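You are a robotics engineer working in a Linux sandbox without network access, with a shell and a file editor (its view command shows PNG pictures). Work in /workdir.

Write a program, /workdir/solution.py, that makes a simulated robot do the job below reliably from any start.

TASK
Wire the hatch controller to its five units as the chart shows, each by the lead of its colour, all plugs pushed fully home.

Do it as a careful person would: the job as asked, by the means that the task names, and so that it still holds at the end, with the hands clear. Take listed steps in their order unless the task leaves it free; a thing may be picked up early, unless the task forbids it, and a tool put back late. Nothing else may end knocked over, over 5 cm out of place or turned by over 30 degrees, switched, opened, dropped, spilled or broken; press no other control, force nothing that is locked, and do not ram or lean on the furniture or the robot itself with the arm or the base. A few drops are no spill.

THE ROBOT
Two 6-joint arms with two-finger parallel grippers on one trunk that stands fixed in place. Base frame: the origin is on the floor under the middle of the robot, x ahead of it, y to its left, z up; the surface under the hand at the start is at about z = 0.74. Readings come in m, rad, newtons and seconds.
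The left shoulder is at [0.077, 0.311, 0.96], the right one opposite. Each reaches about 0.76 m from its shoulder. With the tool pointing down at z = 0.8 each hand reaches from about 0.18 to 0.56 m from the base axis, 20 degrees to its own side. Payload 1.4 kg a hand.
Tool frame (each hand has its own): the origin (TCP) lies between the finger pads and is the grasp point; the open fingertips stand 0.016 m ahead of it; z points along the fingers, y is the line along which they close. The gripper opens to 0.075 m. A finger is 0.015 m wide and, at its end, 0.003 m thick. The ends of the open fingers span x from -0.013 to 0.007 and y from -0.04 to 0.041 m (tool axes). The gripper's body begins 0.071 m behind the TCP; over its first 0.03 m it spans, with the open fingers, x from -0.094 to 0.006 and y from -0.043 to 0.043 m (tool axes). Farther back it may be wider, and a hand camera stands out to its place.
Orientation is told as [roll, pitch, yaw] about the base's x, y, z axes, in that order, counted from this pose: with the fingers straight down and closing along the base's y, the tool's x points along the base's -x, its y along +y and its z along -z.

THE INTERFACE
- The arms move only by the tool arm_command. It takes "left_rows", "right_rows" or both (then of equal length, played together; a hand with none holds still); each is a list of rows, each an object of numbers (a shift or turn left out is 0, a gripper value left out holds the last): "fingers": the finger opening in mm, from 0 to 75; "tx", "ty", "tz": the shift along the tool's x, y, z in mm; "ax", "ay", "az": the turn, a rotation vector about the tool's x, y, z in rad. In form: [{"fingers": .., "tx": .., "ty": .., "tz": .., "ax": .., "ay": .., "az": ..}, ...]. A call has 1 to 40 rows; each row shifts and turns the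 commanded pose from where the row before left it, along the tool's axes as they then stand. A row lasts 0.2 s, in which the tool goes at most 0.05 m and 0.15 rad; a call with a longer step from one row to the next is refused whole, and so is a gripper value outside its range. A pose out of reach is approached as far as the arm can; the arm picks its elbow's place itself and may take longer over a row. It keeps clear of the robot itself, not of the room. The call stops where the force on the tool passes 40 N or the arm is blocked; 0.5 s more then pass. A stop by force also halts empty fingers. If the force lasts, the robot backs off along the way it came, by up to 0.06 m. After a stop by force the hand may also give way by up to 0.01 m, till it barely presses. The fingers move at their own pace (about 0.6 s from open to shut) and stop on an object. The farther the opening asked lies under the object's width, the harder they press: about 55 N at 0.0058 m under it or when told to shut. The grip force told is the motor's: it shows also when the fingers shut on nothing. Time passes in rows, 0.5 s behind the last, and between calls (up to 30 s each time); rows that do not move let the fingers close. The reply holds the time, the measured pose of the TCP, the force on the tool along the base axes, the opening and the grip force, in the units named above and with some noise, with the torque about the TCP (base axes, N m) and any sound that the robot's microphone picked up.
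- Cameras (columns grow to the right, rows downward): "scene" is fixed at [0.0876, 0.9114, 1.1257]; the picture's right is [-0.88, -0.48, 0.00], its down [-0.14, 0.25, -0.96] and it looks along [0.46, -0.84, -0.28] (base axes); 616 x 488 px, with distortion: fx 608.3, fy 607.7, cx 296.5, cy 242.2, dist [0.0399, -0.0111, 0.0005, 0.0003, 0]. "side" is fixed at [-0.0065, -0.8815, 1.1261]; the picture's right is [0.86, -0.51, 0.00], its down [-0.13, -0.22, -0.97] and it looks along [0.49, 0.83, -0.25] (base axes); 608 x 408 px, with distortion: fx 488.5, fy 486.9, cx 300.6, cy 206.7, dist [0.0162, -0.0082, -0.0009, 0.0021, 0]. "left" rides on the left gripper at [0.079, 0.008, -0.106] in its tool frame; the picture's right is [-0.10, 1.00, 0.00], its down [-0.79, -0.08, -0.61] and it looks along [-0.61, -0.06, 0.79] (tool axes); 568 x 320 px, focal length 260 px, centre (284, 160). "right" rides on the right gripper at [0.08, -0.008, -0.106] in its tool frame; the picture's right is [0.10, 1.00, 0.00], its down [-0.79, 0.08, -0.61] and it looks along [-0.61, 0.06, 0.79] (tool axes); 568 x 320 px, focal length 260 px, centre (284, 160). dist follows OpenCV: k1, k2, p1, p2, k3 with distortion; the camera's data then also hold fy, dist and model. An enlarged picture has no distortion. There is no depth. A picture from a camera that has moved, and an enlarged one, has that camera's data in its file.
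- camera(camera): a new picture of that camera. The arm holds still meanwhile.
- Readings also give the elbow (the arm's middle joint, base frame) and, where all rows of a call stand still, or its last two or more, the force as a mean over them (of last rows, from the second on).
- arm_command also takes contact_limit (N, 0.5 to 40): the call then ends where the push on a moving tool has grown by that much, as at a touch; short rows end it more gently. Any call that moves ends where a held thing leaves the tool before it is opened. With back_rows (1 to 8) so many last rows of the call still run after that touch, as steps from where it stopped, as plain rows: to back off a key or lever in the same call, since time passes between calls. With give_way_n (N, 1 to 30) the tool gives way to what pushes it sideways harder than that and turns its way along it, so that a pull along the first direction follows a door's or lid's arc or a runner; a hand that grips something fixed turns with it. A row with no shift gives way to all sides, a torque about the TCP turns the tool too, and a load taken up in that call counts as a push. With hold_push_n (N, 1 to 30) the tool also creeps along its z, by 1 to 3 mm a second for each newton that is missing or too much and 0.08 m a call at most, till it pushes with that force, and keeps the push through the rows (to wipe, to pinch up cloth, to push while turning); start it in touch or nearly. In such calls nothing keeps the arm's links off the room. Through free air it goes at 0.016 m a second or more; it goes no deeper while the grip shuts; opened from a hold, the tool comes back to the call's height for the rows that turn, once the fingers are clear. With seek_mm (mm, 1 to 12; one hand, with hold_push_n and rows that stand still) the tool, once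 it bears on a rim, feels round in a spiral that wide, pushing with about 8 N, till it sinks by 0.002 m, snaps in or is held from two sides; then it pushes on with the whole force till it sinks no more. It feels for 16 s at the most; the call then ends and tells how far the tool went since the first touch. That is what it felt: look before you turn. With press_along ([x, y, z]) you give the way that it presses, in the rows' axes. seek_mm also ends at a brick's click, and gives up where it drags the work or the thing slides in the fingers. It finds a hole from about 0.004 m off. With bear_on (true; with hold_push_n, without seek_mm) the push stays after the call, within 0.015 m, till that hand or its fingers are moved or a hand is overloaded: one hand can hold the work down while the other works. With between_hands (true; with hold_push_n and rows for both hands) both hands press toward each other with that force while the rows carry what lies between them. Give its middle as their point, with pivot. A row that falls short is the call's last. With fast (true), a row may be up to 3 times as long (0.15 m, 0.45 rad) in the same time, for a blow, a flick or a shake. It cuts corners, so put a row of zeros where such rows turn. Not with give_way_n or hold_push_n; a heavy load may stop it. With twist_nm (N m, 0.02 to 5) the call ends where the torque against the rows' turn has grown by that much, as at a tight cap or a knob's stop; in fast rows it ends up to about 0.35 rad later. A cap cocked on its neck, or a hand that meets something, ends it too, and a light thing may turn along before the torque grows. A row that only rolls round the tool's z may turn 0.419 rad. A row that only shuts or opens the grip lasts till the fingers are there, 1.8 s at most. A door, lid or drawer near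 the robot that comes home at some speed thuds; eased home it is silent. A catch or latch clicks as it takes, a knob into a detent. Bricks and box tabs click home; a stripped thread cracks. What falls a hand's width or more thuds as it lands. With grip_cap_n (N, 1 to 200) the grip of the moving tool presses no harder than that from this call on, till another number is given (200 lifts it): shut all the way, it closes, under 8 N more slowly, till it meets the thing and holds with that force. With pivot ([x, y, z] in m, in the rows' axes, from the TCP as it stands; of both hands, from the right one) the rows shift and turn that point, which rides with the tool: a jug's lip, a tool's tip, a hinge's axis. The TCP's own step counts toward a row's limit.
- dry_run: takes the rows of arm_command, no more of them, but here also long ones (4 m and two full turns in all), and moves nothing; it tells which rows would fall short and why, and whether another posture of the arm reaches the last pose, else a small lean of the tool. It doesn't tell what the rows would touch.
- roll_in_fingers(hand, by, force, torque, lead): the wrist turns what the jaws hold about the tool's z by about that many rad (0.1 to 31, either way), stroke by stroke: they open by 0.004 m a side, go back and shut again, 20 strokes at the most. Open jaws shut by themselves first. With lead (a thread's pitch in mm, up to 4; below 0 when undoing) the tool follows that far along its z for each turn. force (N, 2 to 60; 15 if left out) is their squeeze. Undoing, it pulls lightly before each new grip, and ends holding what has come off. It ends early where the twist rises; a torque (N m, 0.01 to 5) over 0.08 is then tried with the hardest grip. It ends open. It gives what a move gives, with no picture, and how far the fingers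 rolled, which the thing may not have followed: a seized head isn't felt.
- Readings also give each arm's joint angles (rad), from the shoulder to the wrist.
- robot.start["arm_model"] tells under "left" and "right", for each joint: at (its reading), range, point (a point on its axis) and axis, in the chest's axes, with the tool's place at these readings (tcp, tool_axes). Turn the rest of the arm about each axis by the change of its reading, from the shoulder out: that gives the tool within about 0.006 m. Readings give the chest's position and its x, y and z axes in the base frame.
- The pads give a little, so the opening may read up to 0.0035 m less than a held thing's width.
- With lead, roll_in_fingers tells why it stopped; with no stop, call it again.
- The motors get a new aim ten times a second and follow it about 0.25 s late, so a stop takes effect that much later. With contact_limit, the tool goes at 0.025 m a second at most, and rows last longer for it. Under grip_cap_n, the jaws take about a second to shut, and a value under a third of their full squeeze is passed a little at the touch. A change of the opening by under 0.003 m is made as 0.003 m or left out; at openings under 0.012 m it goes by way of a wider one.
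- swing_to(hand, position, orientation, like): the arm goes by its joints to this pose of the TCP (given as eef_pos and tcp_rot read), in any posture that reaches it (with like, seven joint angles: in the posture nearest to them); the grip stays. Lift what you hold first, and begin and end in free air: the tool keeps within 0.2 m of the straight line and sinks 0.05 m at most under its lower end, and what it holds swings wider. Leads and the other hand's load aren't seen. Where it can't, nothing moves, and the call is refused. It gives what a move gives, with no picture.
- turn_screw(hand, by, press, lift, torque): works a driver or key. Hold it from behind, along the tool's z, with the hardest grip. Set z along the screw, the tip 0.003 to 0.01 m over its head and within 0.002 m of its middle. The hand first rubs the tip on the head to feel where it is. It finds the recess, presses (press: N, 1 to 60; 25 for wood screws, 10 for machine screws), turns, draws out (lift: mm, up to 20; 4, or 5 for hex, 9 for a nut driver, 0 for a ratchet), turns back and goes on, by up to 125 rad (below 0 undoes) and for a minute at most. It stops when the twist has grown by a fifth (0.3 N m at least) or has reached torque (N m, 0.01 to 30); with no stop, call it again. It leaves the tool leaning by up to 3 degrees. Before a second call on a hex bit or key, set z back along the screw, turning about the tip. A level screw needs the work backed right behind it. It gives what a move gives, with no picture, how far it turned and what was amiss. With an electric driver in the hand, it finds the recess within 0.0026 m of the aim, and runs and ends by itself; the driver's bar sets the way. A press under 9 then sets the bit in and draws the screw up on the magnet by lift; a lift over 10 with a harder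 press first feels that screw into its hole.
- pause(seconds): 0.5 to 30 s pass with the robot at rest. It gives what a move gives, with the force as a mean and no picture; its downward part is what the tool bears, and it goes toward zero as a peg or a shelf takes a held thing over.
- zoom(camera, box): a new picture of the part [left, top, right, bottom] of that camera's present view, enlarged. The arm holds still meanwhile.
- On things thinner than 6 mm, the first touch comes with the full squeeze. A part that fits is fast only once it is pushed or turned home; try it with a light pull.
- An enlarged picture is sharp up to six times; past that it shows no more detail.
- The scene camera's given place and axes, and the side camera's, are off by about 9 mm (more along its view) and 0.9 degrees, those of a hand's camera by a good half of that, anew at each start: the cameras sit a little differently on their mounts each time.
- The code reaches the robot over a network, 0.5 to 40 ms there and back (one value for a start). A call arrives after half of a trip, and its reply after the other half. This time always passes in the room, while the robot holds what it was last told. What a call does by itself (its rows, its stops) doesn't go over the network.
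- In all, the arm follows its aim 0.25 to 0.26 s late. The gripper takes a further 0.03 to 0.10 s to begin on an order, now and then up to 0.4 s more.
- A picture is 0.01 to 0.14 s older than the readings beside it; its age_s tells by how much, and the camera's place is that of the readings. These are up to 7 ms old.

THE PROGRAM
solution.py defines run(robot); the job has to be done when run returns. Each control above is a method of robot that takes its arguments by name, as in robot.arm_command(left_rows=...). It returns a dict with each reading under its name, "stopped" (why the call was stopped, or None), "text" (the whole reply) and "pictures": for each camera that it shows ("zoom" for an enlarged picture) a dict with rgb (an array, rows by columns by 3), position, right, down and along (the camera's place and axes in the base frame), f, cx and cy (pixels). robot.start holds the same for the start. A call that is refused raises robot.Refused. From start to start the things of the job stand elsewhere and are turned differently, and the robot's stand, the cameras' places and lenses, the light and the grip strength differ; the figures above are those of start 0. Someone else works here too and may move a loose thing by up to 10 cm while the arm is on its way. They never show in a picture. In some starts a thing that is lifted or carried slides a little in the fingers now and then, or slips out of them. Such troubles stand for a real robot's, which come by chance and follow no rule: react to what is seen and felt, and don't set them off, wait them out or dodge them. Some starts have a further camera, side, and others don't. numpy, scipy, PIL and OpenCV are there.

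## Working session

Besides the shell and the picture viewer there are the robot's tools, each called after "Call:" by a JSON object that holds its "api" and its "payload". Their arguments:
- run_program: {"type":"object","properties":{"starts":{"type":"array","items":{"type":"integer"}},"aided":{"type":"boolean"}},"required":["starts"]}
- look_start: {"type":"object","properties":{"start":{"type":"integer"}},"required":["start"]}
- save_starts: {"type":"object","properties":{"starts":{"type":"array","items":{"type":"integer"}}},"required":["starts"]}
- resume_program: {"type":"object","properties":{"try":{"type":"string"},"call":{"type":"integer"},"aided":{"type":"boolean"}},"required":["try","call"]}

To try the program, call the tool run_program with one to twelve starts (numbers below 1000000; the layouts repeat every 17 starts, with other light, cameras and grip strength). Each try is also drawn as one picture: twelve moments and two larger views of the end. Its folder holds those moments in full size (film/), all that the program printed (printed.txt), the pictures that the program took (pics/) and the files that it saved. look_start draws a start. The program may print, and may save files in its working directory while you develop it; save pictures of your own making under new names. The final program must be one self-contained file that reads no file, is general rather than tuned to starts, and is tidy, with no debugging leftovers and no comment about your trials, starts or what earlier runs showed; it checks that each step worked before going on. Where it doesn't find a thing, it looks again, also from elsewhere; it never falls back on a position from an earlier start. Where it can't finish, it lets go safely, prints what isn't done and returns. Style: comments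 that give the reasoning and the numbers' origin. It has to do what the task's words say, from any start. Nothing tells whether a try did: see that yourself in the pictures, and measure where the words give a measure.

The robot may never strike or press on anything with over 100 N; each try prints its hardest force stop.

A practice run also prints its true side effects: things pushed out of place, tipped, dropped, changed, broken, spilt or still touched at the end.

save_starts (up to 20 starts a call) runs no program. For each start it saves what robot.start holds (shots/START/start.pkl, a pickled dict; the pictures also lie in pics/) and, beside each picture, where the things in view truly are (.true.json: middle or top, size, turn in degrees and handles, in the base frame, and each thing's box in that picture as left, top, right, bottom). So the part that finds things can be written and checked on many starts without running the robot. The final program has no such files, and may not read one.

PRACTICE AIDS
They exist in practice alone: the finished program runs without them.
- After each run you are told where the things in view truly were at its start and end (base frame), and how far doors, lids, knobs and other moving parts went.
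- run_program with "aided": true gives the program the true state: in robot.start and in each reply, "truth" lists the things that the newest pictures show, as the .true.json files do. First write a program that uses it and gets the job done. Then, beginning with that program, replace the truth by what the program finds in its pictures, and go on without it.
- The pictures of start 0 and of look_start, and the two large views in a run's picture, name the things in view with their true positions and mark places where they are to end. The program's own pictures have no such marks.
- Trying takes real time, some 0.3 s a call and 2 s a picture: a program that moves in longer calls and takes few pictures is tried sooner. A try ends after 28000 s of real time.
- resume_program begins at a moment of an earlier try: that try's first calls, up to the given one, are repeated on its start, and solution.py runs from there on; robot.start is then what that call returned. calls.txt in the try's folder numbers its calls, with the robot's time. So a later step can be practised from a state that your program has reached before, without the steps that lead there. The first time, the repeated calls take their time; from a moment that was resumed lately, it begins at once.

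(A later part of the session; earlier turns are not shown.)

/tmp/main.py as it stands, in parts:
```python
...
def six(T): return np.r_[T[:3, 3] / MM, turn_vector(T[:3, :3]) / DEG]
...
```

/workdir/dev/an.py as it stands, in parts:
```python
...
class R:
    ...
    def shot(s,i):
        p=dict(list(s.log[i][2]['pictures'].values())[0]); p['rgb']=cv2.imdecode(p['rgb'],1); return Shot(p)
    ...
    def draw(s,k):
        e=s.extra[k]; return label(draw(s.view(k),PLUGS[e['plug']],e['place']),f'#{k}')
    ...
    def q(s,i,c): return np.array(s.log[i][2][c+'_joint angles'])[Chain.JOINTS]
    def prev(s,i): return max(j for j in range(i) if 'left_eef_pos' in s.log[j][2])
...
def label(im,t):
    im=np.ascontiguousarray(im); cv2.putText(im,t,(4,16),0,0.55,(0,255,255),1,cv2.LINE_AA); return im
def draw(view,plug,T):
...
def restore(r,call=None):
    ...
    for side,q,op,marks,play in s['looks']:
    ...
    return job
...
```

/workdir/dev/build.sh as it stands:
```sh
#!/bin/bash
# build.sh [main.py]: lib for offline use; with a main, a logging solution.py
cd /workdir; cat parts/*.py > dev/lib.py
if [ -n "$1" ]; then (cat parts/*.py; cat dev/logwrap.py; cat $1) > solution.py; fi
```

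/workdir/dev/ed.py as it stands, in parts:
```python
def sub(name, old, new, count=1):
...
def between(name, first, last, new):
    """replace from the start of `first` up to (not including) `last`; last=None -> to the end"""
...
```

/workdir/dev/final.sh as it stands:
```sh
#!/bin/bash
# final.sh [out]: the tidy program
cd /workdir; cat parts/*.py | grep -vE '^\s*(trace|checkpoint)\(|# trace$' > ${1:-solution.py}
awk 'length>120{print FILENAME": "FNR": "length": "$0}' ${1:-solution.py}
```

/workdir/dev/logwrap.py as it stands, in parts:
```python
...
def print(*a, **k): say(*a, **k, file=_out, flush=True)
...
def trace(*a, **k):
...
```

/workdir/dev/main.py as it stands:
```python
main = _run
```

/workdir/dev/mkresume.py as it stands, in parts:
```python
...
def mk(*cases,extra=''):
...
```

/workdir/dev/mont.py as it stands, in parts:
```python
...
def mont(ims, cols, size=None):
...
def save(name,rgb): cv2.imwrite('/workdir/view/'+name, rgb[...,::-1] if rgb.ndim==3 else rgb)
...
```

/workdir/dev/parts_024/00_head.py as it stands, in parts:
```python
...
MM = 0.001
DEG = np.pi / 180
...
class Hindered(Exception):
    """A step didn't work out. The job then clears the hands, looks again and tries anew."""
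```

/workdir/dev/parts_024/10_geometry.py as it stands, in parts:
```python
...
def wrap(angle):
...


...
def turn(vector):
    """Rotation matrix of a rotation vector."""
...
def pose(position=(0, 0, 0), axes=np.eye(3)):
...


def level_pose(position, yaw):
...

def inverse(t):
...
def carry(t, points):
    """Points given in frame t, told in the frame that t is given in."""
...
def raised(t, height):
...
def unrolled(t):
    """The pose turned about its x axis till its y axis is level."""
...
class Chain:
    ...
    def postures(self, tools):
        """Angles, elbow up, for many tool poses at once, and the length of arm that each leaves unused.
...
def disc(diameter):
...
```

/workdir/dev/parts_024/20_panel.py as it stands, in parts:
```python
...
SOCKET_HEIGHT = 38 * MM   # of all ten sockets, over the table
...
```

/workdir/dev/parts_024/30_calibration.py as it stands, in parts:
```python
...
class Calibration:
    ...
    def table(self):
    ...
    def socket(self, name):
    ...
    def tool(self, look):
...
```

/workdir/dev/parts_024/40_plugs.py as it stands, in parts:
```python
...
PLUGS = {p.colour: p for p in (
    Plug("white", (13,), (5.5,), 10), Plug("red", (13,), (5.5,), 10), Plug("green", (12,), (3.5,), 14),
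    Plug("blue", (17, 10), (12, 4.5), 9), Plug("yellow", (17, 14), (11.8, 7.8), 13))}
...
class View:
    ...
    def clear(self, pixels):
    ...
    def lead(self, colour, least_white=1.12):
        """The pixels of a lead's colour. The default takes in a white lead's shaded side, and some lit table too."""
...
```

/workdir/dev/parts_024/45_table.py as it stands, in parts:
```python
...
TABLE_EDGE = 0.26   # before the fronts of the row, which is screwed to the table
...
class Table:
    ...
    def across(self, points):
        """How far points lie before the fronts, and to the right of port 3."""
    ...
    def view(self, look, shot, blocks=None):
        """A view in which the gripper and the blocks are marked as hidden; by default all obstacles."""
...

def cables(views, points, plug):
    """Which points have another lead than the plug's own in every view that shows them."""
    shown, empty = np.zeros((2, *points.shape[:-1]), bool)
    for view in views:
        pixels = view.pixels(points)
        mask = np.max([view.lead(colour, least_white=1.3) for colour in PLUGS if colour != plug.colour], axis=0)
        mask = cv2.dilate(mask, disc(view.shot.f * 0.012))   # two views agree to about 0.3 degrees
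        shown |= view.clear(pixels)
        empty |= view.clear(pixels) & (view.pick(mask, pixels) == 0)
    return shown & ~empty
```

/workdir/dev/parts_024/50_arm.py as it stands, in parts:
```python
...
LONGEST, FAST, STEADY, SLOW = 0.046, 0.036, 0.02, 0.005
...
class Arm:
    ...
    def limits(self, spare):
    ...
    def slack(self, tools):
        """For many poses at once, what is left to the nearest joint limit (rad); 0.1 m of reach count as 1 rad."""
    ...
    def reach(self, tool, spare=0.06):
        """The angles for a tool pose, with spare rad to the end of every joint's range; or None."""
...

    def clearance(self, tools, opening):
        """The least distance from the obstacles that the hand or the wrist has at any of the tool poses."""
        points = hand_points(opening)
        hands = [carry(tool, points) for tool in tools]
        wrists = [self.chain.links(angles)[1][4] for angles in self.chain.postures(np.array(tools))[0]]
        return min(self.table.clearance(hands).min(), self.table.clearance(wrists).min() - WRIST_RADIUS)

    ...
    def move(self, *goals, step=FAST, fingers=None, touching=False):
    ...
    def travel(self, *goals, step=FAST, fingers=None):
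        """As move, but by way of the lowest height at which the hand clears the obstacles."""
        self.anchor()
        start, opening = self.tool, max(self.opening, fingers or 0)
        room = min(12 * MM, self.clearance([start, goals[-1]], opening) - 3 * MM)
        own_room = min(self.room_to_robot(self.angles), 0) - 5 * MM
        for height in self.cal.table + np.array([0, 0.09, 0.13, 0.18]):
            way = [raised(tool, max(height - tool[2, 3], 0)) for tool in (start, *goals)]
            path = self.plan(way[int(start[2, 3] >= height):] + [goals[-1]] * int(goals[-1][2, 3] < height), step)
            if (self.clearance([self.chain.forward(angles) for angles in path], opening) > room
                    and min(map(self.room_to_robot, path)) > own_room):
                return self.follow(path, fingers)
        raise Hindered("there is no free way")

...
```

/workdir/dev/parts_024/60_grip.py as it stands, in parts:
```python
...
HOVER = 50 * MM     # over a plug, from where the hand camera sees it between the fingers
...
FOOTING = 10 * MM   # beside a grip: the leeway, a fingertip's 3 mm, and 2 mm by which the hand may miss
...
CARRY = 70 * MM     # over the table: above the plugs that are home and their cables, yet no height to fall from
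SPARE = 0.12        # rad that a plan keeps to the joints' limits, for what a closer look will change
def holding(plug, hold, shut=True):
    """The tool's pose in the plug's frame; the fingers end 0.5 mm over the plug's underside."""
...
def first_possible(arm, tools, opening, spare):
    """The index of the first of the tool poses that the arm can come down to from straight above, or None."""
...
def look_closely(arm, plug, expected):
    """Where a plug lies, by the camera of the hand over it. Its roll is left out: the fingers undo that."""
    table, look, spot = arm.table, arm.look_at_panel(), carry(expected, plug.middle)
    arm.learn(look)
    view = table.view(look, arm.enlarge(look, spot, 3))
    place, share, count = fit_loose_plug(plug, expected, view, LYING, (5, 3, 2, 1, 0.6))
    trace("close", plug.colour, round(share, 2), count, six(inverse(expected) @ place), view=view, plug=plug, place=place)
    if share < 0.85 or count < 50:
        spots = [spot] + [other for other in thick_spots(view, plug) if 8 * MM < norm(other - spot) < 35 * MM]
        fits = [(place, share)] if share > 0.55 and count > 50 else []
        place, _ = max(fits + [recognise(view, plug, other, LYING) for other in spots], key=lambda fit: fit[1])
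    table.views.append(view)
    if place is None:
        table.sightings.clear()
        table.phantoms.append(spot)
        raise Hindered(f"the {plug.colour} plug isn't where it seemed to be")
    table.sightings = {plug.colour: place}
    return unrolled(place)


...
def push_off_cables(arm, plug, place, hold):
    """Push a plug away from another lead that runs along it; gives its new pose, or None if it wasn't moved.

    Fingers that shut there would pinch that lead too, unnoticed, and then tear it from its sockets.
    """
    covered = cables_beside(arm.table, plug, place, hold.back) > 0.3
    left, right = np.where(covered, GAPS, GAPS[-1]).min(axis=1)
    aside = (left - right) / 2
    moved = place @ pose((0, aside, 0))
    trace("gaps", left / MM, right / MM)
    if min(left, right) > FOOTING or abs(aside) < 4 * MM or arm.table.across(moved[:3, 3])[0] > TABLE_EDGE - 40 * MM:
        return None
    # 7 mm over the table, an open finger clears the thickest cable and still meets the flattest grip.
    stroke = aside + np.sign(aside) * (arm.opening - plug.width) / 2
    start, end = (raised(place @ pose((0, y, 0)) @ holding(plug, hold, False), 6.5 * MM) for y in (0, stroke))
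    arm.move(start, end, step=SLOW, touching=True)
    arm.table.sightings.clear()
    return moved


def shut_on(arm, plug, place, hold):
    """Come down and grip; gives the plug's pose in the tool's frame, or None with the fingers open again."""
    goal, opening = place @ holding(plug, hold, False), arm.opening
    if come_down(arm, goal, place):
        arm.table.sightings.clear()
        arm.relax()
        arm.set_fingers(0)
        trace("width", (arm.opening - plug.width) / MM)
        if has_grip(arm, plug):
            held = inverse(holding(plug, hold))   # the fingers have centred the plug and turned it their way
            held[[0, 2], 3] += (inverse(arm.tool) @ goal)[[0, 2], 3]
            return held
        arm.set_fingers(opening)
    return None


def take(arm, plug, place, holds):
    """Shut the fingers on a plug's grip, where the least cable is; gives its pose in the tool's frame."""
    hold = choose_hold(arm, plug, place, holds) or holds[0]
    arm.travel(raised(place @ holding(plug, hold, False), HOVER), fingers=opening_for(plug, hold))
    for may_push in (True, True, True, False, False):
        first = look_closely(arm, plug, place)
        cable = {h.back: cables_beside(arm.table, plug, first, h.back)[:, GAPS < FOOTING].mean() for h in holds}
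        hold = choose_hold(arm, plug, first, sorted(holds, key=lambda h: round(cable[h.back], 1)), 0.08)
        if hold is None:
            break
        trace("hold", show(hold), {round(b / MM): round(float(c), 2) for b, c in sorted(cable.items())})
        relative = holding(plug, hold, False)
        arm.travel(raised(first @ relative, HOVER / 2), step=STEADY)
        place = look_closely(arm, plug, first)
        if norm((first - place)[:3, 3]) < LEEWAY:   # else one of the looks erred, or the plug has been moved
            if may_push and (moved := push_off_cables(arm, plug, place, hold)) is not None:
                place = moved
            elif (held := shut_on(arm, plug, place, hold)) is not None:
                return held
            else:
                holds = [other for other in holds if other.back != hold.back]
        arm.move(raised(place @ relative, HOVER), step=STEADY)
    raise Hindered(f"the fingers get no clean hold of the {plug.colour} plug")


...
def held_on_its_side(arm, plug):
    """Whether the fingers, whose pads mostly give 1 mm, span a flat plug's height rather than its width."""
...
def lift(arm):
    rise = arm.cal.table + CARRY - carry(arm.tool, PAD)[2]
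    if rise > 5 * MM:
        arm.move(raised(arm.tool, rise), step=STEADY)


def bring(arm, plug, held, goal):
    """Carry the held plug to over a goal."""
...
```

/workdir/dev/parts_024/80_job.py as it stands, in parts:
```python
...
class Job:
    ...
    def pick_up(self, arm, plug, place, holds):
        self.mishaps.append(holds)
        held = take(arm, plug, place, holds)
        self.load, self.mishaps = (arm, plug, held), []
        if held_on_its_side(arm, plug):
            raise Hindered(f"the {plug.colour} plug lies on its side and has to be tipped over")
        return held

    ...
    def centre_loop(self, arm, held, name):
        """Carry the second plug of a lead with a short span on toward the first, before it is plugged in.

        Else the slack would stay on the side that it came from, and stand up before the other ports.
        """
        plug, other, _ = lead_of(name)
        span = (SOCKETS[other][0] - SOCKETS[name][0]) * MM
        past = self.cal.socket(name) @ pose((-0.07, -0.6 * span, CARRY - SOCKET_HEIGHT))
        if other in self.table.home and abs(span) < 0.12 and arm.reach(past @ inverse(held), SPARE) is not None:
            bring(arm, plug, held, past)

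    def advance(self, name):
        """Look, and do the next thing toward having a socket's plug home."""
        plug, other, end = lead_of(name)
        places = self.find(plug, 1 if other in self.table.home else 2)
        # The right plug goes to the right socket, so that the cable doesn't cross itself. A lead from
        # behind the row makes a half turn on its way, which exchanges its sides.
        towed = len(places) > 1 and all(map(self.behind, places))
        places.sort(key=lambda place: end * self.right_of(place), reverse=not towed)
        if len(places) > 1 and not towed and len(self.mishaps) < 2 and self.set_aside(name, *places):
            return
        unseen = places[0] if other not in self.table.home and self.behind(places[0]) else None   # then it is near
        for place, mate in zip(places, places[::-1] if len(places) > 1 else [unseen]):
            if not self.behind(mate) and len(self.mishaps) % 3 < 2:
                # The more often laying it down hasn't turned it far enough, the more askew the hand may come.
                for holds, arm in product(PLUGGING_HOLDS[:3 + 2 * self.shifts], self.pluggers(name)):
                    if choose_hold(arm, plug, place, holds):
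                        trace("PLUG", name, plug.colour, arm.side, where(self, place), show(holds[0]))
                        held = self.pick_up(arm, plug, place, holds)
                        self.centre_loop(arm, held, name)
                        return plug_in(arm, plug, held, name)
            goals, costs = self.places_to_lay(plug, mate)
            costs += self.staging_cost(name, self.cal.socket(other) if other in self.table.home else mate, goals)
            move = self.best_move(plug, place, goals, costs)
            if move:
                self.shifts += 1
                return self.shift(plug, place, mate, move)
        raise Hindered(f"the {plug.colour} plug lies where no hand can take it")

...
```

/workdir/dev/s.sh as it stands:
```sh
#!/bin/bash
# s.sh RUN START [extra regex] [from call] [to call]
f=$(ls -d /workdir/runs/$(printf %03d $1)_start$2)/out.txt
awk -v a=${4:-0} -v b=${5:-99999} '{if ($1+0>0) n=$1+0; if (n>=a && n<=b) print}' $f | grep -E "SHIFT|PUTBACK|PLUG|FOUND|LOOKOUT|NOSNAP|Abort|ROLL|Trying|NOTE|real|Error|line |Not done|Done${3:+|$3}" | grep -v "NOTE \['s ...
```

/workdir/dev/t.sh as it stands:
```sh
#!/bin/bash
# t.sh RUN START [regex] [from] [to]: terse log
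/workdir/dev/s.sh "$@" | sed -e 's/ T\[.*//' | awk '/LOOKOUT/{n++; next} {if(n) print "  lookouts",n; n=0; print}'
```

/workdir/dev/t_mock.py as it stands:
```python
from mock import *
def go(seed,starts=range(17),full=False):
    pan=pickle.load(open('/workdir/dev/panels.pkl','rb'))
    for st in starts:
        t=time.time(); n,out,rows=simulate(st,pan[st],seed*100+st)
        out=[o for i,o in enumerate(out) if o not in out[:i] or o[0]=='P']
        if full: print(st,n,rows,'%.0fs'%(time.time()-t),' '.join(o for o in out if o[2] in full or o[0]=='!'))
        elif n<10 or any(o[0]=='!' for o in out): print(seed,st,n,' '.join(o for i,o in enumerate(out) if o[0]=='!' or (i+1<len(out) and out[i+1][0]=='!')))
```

```bash
cd /workdir && dev/py <<'E'
from ed import *
sub('50','''    def clearance(self, tools, opening):''','''    def lifted(self, tool, rise):
        """The pose raised. Where that is out of reach, the arm also folds toward its start posture till it isn't."""
        goal = raised(tool, rise)
        angles = np.clip(self.chain.postures(goal)[0], *self.limits(0))
        folding = np.linspace(angles, np.r_[angles[0], self.chain.home[1:]], 100)[:20]
        return next((eased for eased in (goal, *map(self.chain.forward, folding)) if self.reach(eased) is not None), goal)

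    def clearance(self, tools, opening):''')
sub('50','''[raised(tool, max(height - tool[2, 3], 0)) for tool in (start, *goals)]''','''[self.lifted(tool, height - tool[2, 3]) if tool[2, 3] < height else tool for tool in (start, *goals)]''')
sub('60','''arm.move(raised(arm.tool, rise), step=STEADY)''','''arm.move(arm.lifted(arm.tool, rise), step=STEADY)''')
sub('60','''        arm.move(raised(place @ relative, HOVER), step=STEADY)''','''        arm.move(arm.lifted(place @ relative, HOVER), step=STEADY)''')
sub('60','''other.back != hold.back]''','''other.back != hold.back] or holds''')
sub('60','''by the camera of the hand over it. Its roll is left out: the fingers undo that."""''','''by the camera of the hand over it, less the roll that the fingers undo as they shut."""''')
sub('60','''    return unrolled(place)
''','''    # A flat plug that its cable holds up on one edge would be jammed corner to corner by level fingers.
    tipped = 0 if plug.round else wrap(4 * np.arctan2(*place[2, 1:3])) / 4
    return unrolled(place) @ pose(axes=turn((tipped - np.clip(tipped, -12 * DEG, 12 * DEG), 0, 0)))
''')
between('60','''    aside = (left - right) / 2''','''def shut_on''','''    trace("gaps", left / MM, right / MM)
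    if min(left, right) > FOOTING:
        return None
    # 7 mm over the table, an open finger clears the thickest cable and still meets the flattest grip.
    start, away = raised(place @ holding(plug, hold, False), 6.5 * MM), np.sign(left - right) * place[:3, 1] * (1, 1, 0)
    for aside in np.arange(abs(left - right) / 2, 3.5 * MM, -2 * MM):
        moved, end = pose(aside * away) @ place, pose((aside + (arm.opening - plug.width) / 2) * away) @ start
        if arm.reach(end) is not None and arm.table.across(moved[:3, 3])[0] < TABLE_EDGE - 40 * MM:
            arm.move(start, end, step=SLOW, touching=True)
            arm.table.sightings.clear()
            return moved
    return None


def draw_from_under_cables(arm, plug, held):
    """Draw a plug that was just gripped backward if another lead may cross over its nose, which would hook that."""
    place = arm.tool @ held
    over_nose = carry(place, [(x * MM, 0, z * MM) for x in range(-8, 16, 3) for z in (10, 20, 30)])
    drawn = raised(pose(-30 * MM * place[:3, 0]) @ arm.tool, 12 * MM)
    if cables(arm.table.views[-1:], over_nose, plug).any() and first_possible(arm, drawn[None], arm.opening, 0.08) == 0:
        trace("DRAWN")
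        arm.move(drawn, step=0.01, touching=True)


''')
E
cat dev/ed.py; grep -n -B3 -A3 "def shut_on" parts/60_grip.py
```

```text
def sub(name, old, new, count=1):
    import glob
    f = glob.glob(f'/workdir/parts/{name}*')[0]; s = open(f).read()
    assert s.count(old) >= 1, (name, old[:60])
    assert count != 1 or s.count(old) == 1, (name, 'many', old[:60])
    open(f, 'w').write(s.replace(old, new))
def between(name, first, last, new):
    """replace from the start of `first` up to (not including) `last`; last=None -> to the end"""
    import glob
    f = glob.glob(f'/workdir/parts/{name}*')[0]; s = open(f).read()
    a = s.index(first); b = len(s) if last is None else s.index(last, a + 1)
    open(f, 'w').write(s[:a] + new + s[b:])
127-        arm.move(drawn, step=0.01, touching=True)
128-
129-
130:def shut_on(arm, plug, place, hold):
131-    """Come down and grip; gives the plug's pose in the tool's frame, or None with the fingers open again."""
132-    goal, opening = place @ holding(plug, hold, False), arm.opening
133-    if come_down(arm, goal, place):
```

```bash
cd /workdir && dev/py <<'E'
from ed import *
sub('80','''        if held_on_its_side(arm, plug):
            raise Hindered(f"the {plug.colour} plug lies on its side''','''        draw_from_under_cables(arm, plug, held)
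        if held_on_its_side(arm, plug):
            raise Hindered(f"the {plug.colour} plug lies on its side''')
between('80','''        past = self.cal.socket(name) @ pose((-0.07, -0.6 * span''','''    def advance''','''        if other in self.table.home and abs(span) < 0.12:
            places = self.cal.socket(name) @ np.array([pose((-0.08, -times * span, CARRY - SOCKET_HEIGHT))
                                                       for times in (1.5, 1.2, 0.9, 0.6)])
            first = first_possible(arm, places @ inverse(held), arm.opening, SPARE)
            trace("CENTRE", first)
            if first is not None:
                bring(arm, plug, held, places[first])

''')
sub('80','''short span on toward the first, before''','''short span on past the first, before''')
E
dev/build.sh dev/main.py; dev/py <<'E'
import re,collections
cnt=collections.Counter(); ims=[]
for st in (114,115,116,118,119,125,129):
    r=R(24,st); last=None
    for l in open(r.dir+'/out.txt'):
        m=re.search(r'(close|recognise) (\w+).*#(\d+)',l)
        if m: last=int(m[3])
        if ' width ' in l:
            e=r.extra[last]; plug=PLUGS[e['plug']]
            if e['place'] is None: continue
            pts=carry(e['place'], [(x * MM, 0, z * MM) for x in range(-8, 16, 3) for z in (10, 20, 30)])
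            c=cables([r.view(last)],pts,plug)
            cnt[plug.colour,bool(c.any())]+=1
            if c.any(): ims.append(cv2.resize(label(r.draw(last),f'        {st} {c.sum()}'),None,fx=.6,fy=.6))
print(sorted(cnt.items()))
save('a.png',mont(ims[:20],5))
E
```

```text
[(('blue', False), 18), (('blue', True), 1), (('green', False), 24), (('red', False), 18), (('red', True), 7), (('white', False), 14), (('yellow', False), 25), (('yellow', True), 1)]
```

View /workdir/view/a.png

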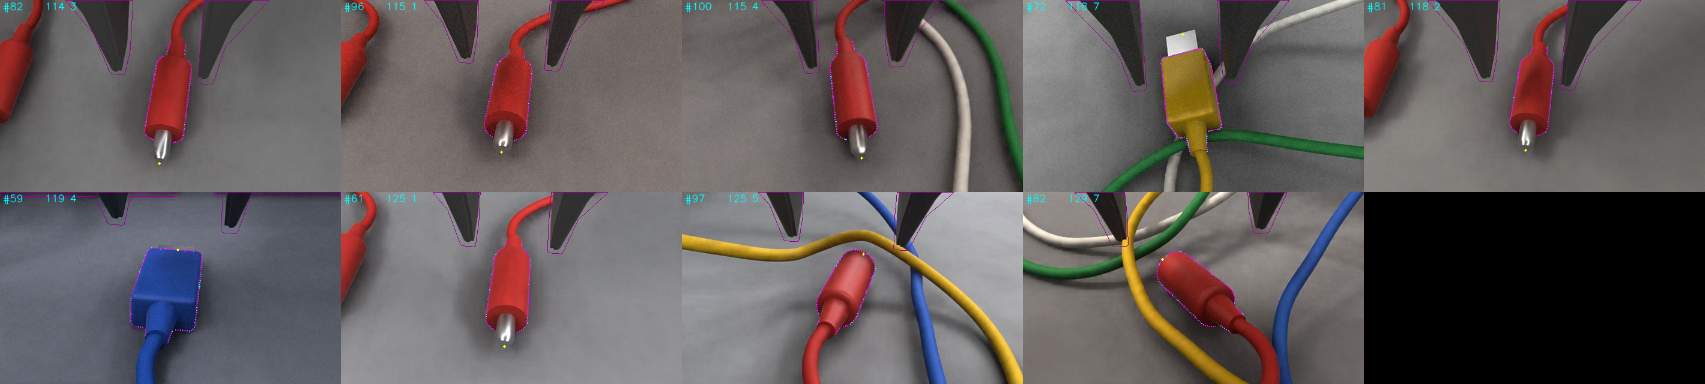

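```bash
cd /workdir && dev/py <<'E'
from ed import *
between('45','''def cables(views, points, plug):''','''        mask = cv2.dilate(mask, disc(view.shot.f * 0.012))''','''def cables(views, points, *exempt):
    """Which points have a lead in every view that shows them; the leads of the exempt plugs don't count."""
    shown, empty = np.zeros((2, *points.shape[:-1]), bool)
    colours = [colour for colour, plug in PLUGS.items() if plug not in exempt]
    for view in views:
        pixels = view.pixels(points)
        mask = np.max([view.lead(colour, least_white=1.3) for colour in colours], axis=0)
''')
sub('60','''    if cables(arm.table.views[-1:], over_nose, plug).any() and first_possible(arm, drawn[None], arm.opening, 0.08) == 0:''','''    crossed = cables(arm.table.views[-1:], over_nose, plug, PLUGS["white"]).any()   # the nose itself shines white
    if crossed and first_possible(arm, drawn[None], arm.opening, 0.08) is not None:''')
sub('50','''        return next((eased for eased in (goal, *map(self.chain.forward, folding)) if self.reach(eased) is not None), goal)''','''        tools = [goal, *map(self.chain.forward, folding)]
        return next((other for other in tools if self.reach(other) is not None), goal)''')
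sub('60','''    start, away = raised(place @ holding(plug, hold, False), 6.5 * MM), np.sign(left - right) * place[:3, 1] * (1, 1, 0)
''','''    start = raised(place @ holding(plug, hold, False), 6.5 * MM)
    away = np.sign(left - right) * unrolled(place)[:3, 1]
''')
E
dev/build.sh dev/main.py; dev/final.sh /tmp/f.py; dev/py <<'E'
from t_mock import go; go(1)
r=R(24,121); job=restore(r,826); a=job.arms[0]; a.q=r.q(r.prev(826),'left')
g=a.lifted(a.tool,0.045); print(a.slack(a.tool),a.slack(raised(a.tool,0.045)),a.slack(g),(g-a.tool)[:3,3]/MM, six(inverse(a.tool)@g))
T=level_pose((0,0,0),0.3)@pose(axes=turn((0.5,0,0))); print(wrap(4*np.arctan2(*T[2,1:3]))/4)
from mkresume import mk
mk((24,117,650,'port 5'),(24,121,814),(24,129,518))
E
```

```text
0.08151319616098829 0.027498457493955186 0.06156616814622762 [-4.07 16.34 65.52] [-19.21  -5.34 -64.64  -0.19   2.41  -0.41]
0.5
024_start117 call 643
024_start121 call 803
024_start129 call 506
```

Call:
{"api": "resume_program", "payload": {"try": "024_start117", "call": 643}}

```text
start 117: the program ran to its end; ended at 524 s after 53 calls; force stops 0; side effects: none; picture: runs/025_start117/film.png
truly, at the start (base frame, m): red lead middle [0.542, -0.585, 0.743]; red plug middle [0.46, -0.513, 0.746], turned 65.0 degrees; red plug middle [0.434, -0.567, 0.746], turned 65.0 degrees; green lead middle [0.269, -0.417, 0.742]; green plug middle [0.336, -0.328, 0.746], turned -53.0 degrees; green plug middle [0.372, -0.376, 0.746], turned -53.0 degrees; white lead middle [0.253, 0.165, 0.743]; white plug middle [0.358, 0.135, 0.746], turned -122.0 degrees; white plug middle [0.327, 0.084, 0.746], turned -122.0 degrees; yellow lead middle [0.689, 0.24, 0.743]; yellow plug middle [0.599, 0.304, 0.747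], turned 70.0 degrees; yellow plug middle [0.578, 0.248, 0.747], turned 70.0 degrees; blue lead middle [0.267, -0.136, 0.742]; blue plug middle [0.375, -0.13, 0.745], turned -103.0 degrees; blue plug middle [0.362, -0.189, 0.745], turned -103.0 degrees; wiring chart middle [0.662, -0.133, 0.873], turned -92.0 degrees
truly, at the end (base frame, m): red lead middle [0.542, -0.585, 0.743]; red plug middle [0.46, -0.513, 0.746], turned 65.0 degrees; red plug middle [0.434, -0.567, 0.746], turned 65.0 degrees; green lead middle [0.331, 0.013, 0.755]; green plug middle [0.442, 0.122, 0.778], turned -90.0 degrees; green plug middle [0.442, -0.062, 0.778], turned -90.0 degrees; white lead middle [0.341, 0.031, 0.754]; white plug middle [0.44, 0.2, 0.778], turned -89.0 degrees; white plug middle [0.44, -0.1, 0.778], turned -90.0 degrees; yellow lead middle [0.341, -0.183, 0.757]; yellow plug middle [0.441, -0.28, 0.778], turned -90.0 degrees; yellow plug middle [0.441, -0.176, 0.777], turned -90.0 degrees; blue lead middle [0.337, -0.266, 0.753]; blue plug middle [0.439, -0.138, 0.778], turned -90.0 degrees; blue plug middle [0.439, -0.395, 0.778], turned -90.0 degrees
EXC
```

Call:
{"api": "resume_program", "payload": {"try": "024_start121", "call": 803}}

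```text
start 121: the program ran to its end; ended at 705 s after 118 calls; force stops 0; side effects: none; picture: runs/026_start121/film.png
truly, at the start (base frame, m): red lead middle [0.728, -0.451, 0.743]; red plug middle [0.632, -0.399, 0.746], turned 77.0 degrees; red plug middle [0.619, -0.457, 0.746], turned 77.0 degrees; green lead middle [0.156, -0.27, 0.712]; green plug middle [0.244, -0.209, 0.747], turned -75.0 degrees; green plug middle [0.26, -0.27, 0.746], turned -76.0 degrees; white lead middle [0.293, 0.246, 0.743]; white plug middle [0.401, 0.232, 0.746], turned -113.0 degrees; white plug middle [0.378, 0.177, 0.746], turned -113.0 degrees; yellow lead middle [0.55, 0.412, 0.743]; yellow plug middle [0.442, 0.387, 0.747], turned 119.0 degrees; yellow plug middle [0.471, 0.334, 0.747], turned 119.0 degrees; blue lead middle [0.245, -0.071, 0.742]; blue plug middle [0.351, -0.046, 0.745], turned -93.0 degrees; blue plug middle [0.348, -0.106, 0.745], turned -93.0 degrees; wiring chart middle [0.648, 0.031, 0.873], turned -92.0 degrees
truly, at the end (base frame, m): red lead middle [0.333, 0.068, 0.757]; red plug middle [0.44, 0.026, 0.778], turned -89.0 degrees; red plug middle [0.44, 0.1, 0.778], turned -90.0 degrees; green lead middle [0.331, 0.076, 0.754]; green plug middle [0.442, 0.172, 0.778], turned -90.0 degrees; green plug middle [0.442, -0.012, 0.778], turned -90.0 degrees; white lead middle [0.34, 0.094, 0.753]; white plug middle [0.44, 0.25, 0.778], turned -90.0 degrees; white plug middle [0.44, -0.05, 0.778], turned -90.0 degrees; yellow lead middle [0.343, -0.138, 0.758]; yellow plug middle [0.441, -0.229, 0.778], turned -92.0 degrees; yellow plug middle [0.441, -0.126, 0.777], turned -91.0 degrees; blue lead middle [0.333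, -0.22, 0.753]; blue plug middle [0.439, -0.088, 0.778], turned -90.0 degrees; blue plug middle [0.439, -0.345, 0.778], turned -90.0 degrees
```

Call:
{"api": "resume_program", "payload": {"try": "024_start129", "call": 506}}

```text
start 129: the program ran to its end; ended at 640 s after 317 calls; force stops 0; side effects: none; picture: runs/027_start129/film.png
truly, at the start (base frame, m): red lead middle [0.688, -0.248, 0.743]; red plug middle [0.574, -0.211, 0.746], turned 102.0 degrees; red plug middle [0.586, -0.269, 0.746], turned 101.0 degrees; green lead middle [0.27, -0.187, 0.742]; green plug middle [0.381, -0.179, 0.746], turned -102.0 degrees; green plug middle [0.369, -0.237, 0.746], turned -102.0 degrees; white lead middle [0.295, 0.379, 0.743]; white plug middle [0.401, 0.353, 0.746], turned -120.0 degrees; white plug middle [0.372, 0.301, 0.746], turned -120.0 degrees; yellow lead middle [0.619, 0.459, 0.743]; yellow plug middle [0.51, 0.479, 0.747], turned 95.0 degrees; yellow plug middle [0.515, 0.419, 0.747], turned 95.0 degrees; blue lead middle [0.297, 0.008, 0.742]; blue plug middle [0.403, -0.013, 0.745], turned -117.0 degrees; blue plug middle [0.376, -0.066, 0.745], turned -117.0 degrees; wiring chart middle [0.666, 0.048, 0.873], turned -90.0 degrees
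truly, at the end (base frame, m): red lead middle [0.332, 0.19, 0.756]; red plug middle [0.44, 0.126, 0.778], turned -90.0 degrees; red plug middle [0.44, 0.2, 0.779], turned -91.0 degrees; green lead middle [0.331, 0.177, 0.754]; green plug middle [0.442, 0.272, 0.778], turned -90.0 degrees; green plug middle [0.442, 0.088, 0.778], turned -90.0 degrees; white lead middle [0.339, 0.199, 0.753]; white plug middle [0.44, 0.35, 0.778], turned -89.0 degrees; white plug middle [0.44, 0.05, 0.778], turned -90.0 degrees; yellow lead middle [0.343, -0.042, 0.757]; yellow plug middle [0.441, -0.13, 0.778], turned -90.0 degrees; yellow plug middle [0.441, -0.026, 0.778], turned -90.0 degrees; blue lead middle [0.333, -0.117, 0.753]; blue plug middle [0.439, 0.012, 0.777], turned -90.0 degrees; blue plug middle [0.44, -0.245, 0.778], turned -90.0 degrees
```

```bash
cd /workdir && P='FOUND|PLUG|SHIFT|gaps|Trying|width|NOTE|CENTRE|DRAWN|RESEAT|Abort'; dev/t.sh 25 117 "$P|down" | cut -c1-120; echo; dev/t.sh 26 121 "$P" | cut -c1-120; echo; dev/t.sh 27 129 "$P" | cut -c1-120; tail -3 runs/025*/out.txt
```

```text
 11 0 FOUND yellow (d57 u87 -22°)1.00 
 11 0 PLUG port 5 yellow right (d57 u87 -22°) F35 b16 
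 19 492 gaps 39.00 39.00 
 20 494 down [-1.14 -0.34 0.95] 
 22 496 width -1.20 
 22 496 CENTRE 0 
 File "solution.py", line 2144, in run
 File "solution.py", line 2181, in main
 attempt(job.wire); print('Done' if not job.left_to_do() else 'Not done',job.left_to_do())
 File "solution.py", line 2086, in attempt
 File "solution.py", line 2070, in wire
 File "solution.py", line 2178, in checkpoint
 if last in job.table.home: raise Abort('finished '+last)
<run_path>.Abort: finished port 5
real 74 cpu 4

 11 0 FOUND red (d139 u194 -94°)0.92 
 11 0 PLUG port 1 red left (d139 u194 -94°) F35 b16 
 22 624 gaps 25.00 5.00 
 31 631 gaps 35.00 7.00 
 40 638 gaps 27.00 13.00 
 65 658 width -1.40 
 65 658 DRAWN 
 66 660 CENTRE 0 
Done []
real 117 cpu 6

 12 0 FOUND yellow (d133 u-237 107°)0.93 
 12 0 PLUG port 5 yellow left (d133 u-237 107°) F35 b16 skew-12 
 21 394 gaps 39.00 39.00 
 24 398 width -1.00 
 24 398 CENTRE 1 
  lookouts 3
 91 447 FOUND red (d-130 u322 -167°)1.00 (d-119 u264 -167°)1.00 
 91 447 SHIFT red right (d-130 u322 -167°) -> (d120 u20 130°) 0.368 B20 b14 
 ! the fingers get no clean hold of the red plug.
  lookouts 3
 134 478 FOUND red (d-130 u319 -167°)1.00 (d-118 u263 -167°)1.00 
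 134 478 SHIFT red right (d-130 u319 -167°) -> (d120 u20 130°) 0.384 B20 b14 skew12 
 141 486 gaps 39.00 39.00 
 144 490 width -1.40 
 169 522 FOUND red (d113 u25 88°)0.80 (d114 u335 -37°)1.00 
 169 522 PLUG MOTOR red left (d113 u25 88°) F35 b16 skew-36 
 177 530 gaps 19.00 5.00 
 186 536 gaps 19.00 3.00 
 195 542 gaps 17.00 1.00 
 198 546 width -1.40 
 238 572 FOUND red (d165 u144 -78°)1.00 
 238 572 PLUG port 1 red left (d165 u144 -78°) F35 b16 
 246 579 gaps 1.00 39.00 
 255 585 gaps 13.00 39.00 
 258 589 width -1.80 
 258 589 CENTRE 0 
Done []
real 332 cpu 22
<run_path>.Abort: finished port 5

real 74 cpu 4
```

```bash
cd /workdir && dev/t.sh 26 121 . 40 70 | cut -c1-100; dev/build.sh dev/main.py
```

```text
 40 638 close red 0.96 79 [-0.99 0.32 0.65 0.31 0.72 -0.03] #6
 40 638 gaps 27.00 13.00 
 41 640 down [3.72 0.79 7.71] 
 45 642 close red 0.98 97 [ 0.9 -1.55 -0.22 0.13 -0.38 -0.17] #7
 45 642 hold F39 b19 {14: 0.0, 19: 0.03, 22: 0.07} 
 49 643 close red 0.97 84 [-1.49 1.79 -0.38 0.22 0.36 0.24] #8
 50 645 down [-2.67 -2.07 -2.2 ] 
 52 648 down [-0.48 1.3 2.44] 
 54 651 down [ 5.61 2.69 11.73] 
 58 652 close red 0.98 97 [ 1.45 -1.37 -0.12 0.29 -0.5 -0.1 ] #9
 58 652 hold F39 b14 {14: 0.0, 22: 0.07} 
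 62 654 close red 0.97 88 [-0.93 0.09 -0.56 -0.04 0.36 -0.01] #10
 63 656 down [-0.96 -2.47 -0.62] 
 65 658 width -1.40 
 65 658 DRAWN 
 66 660 CENTRE 0 
```

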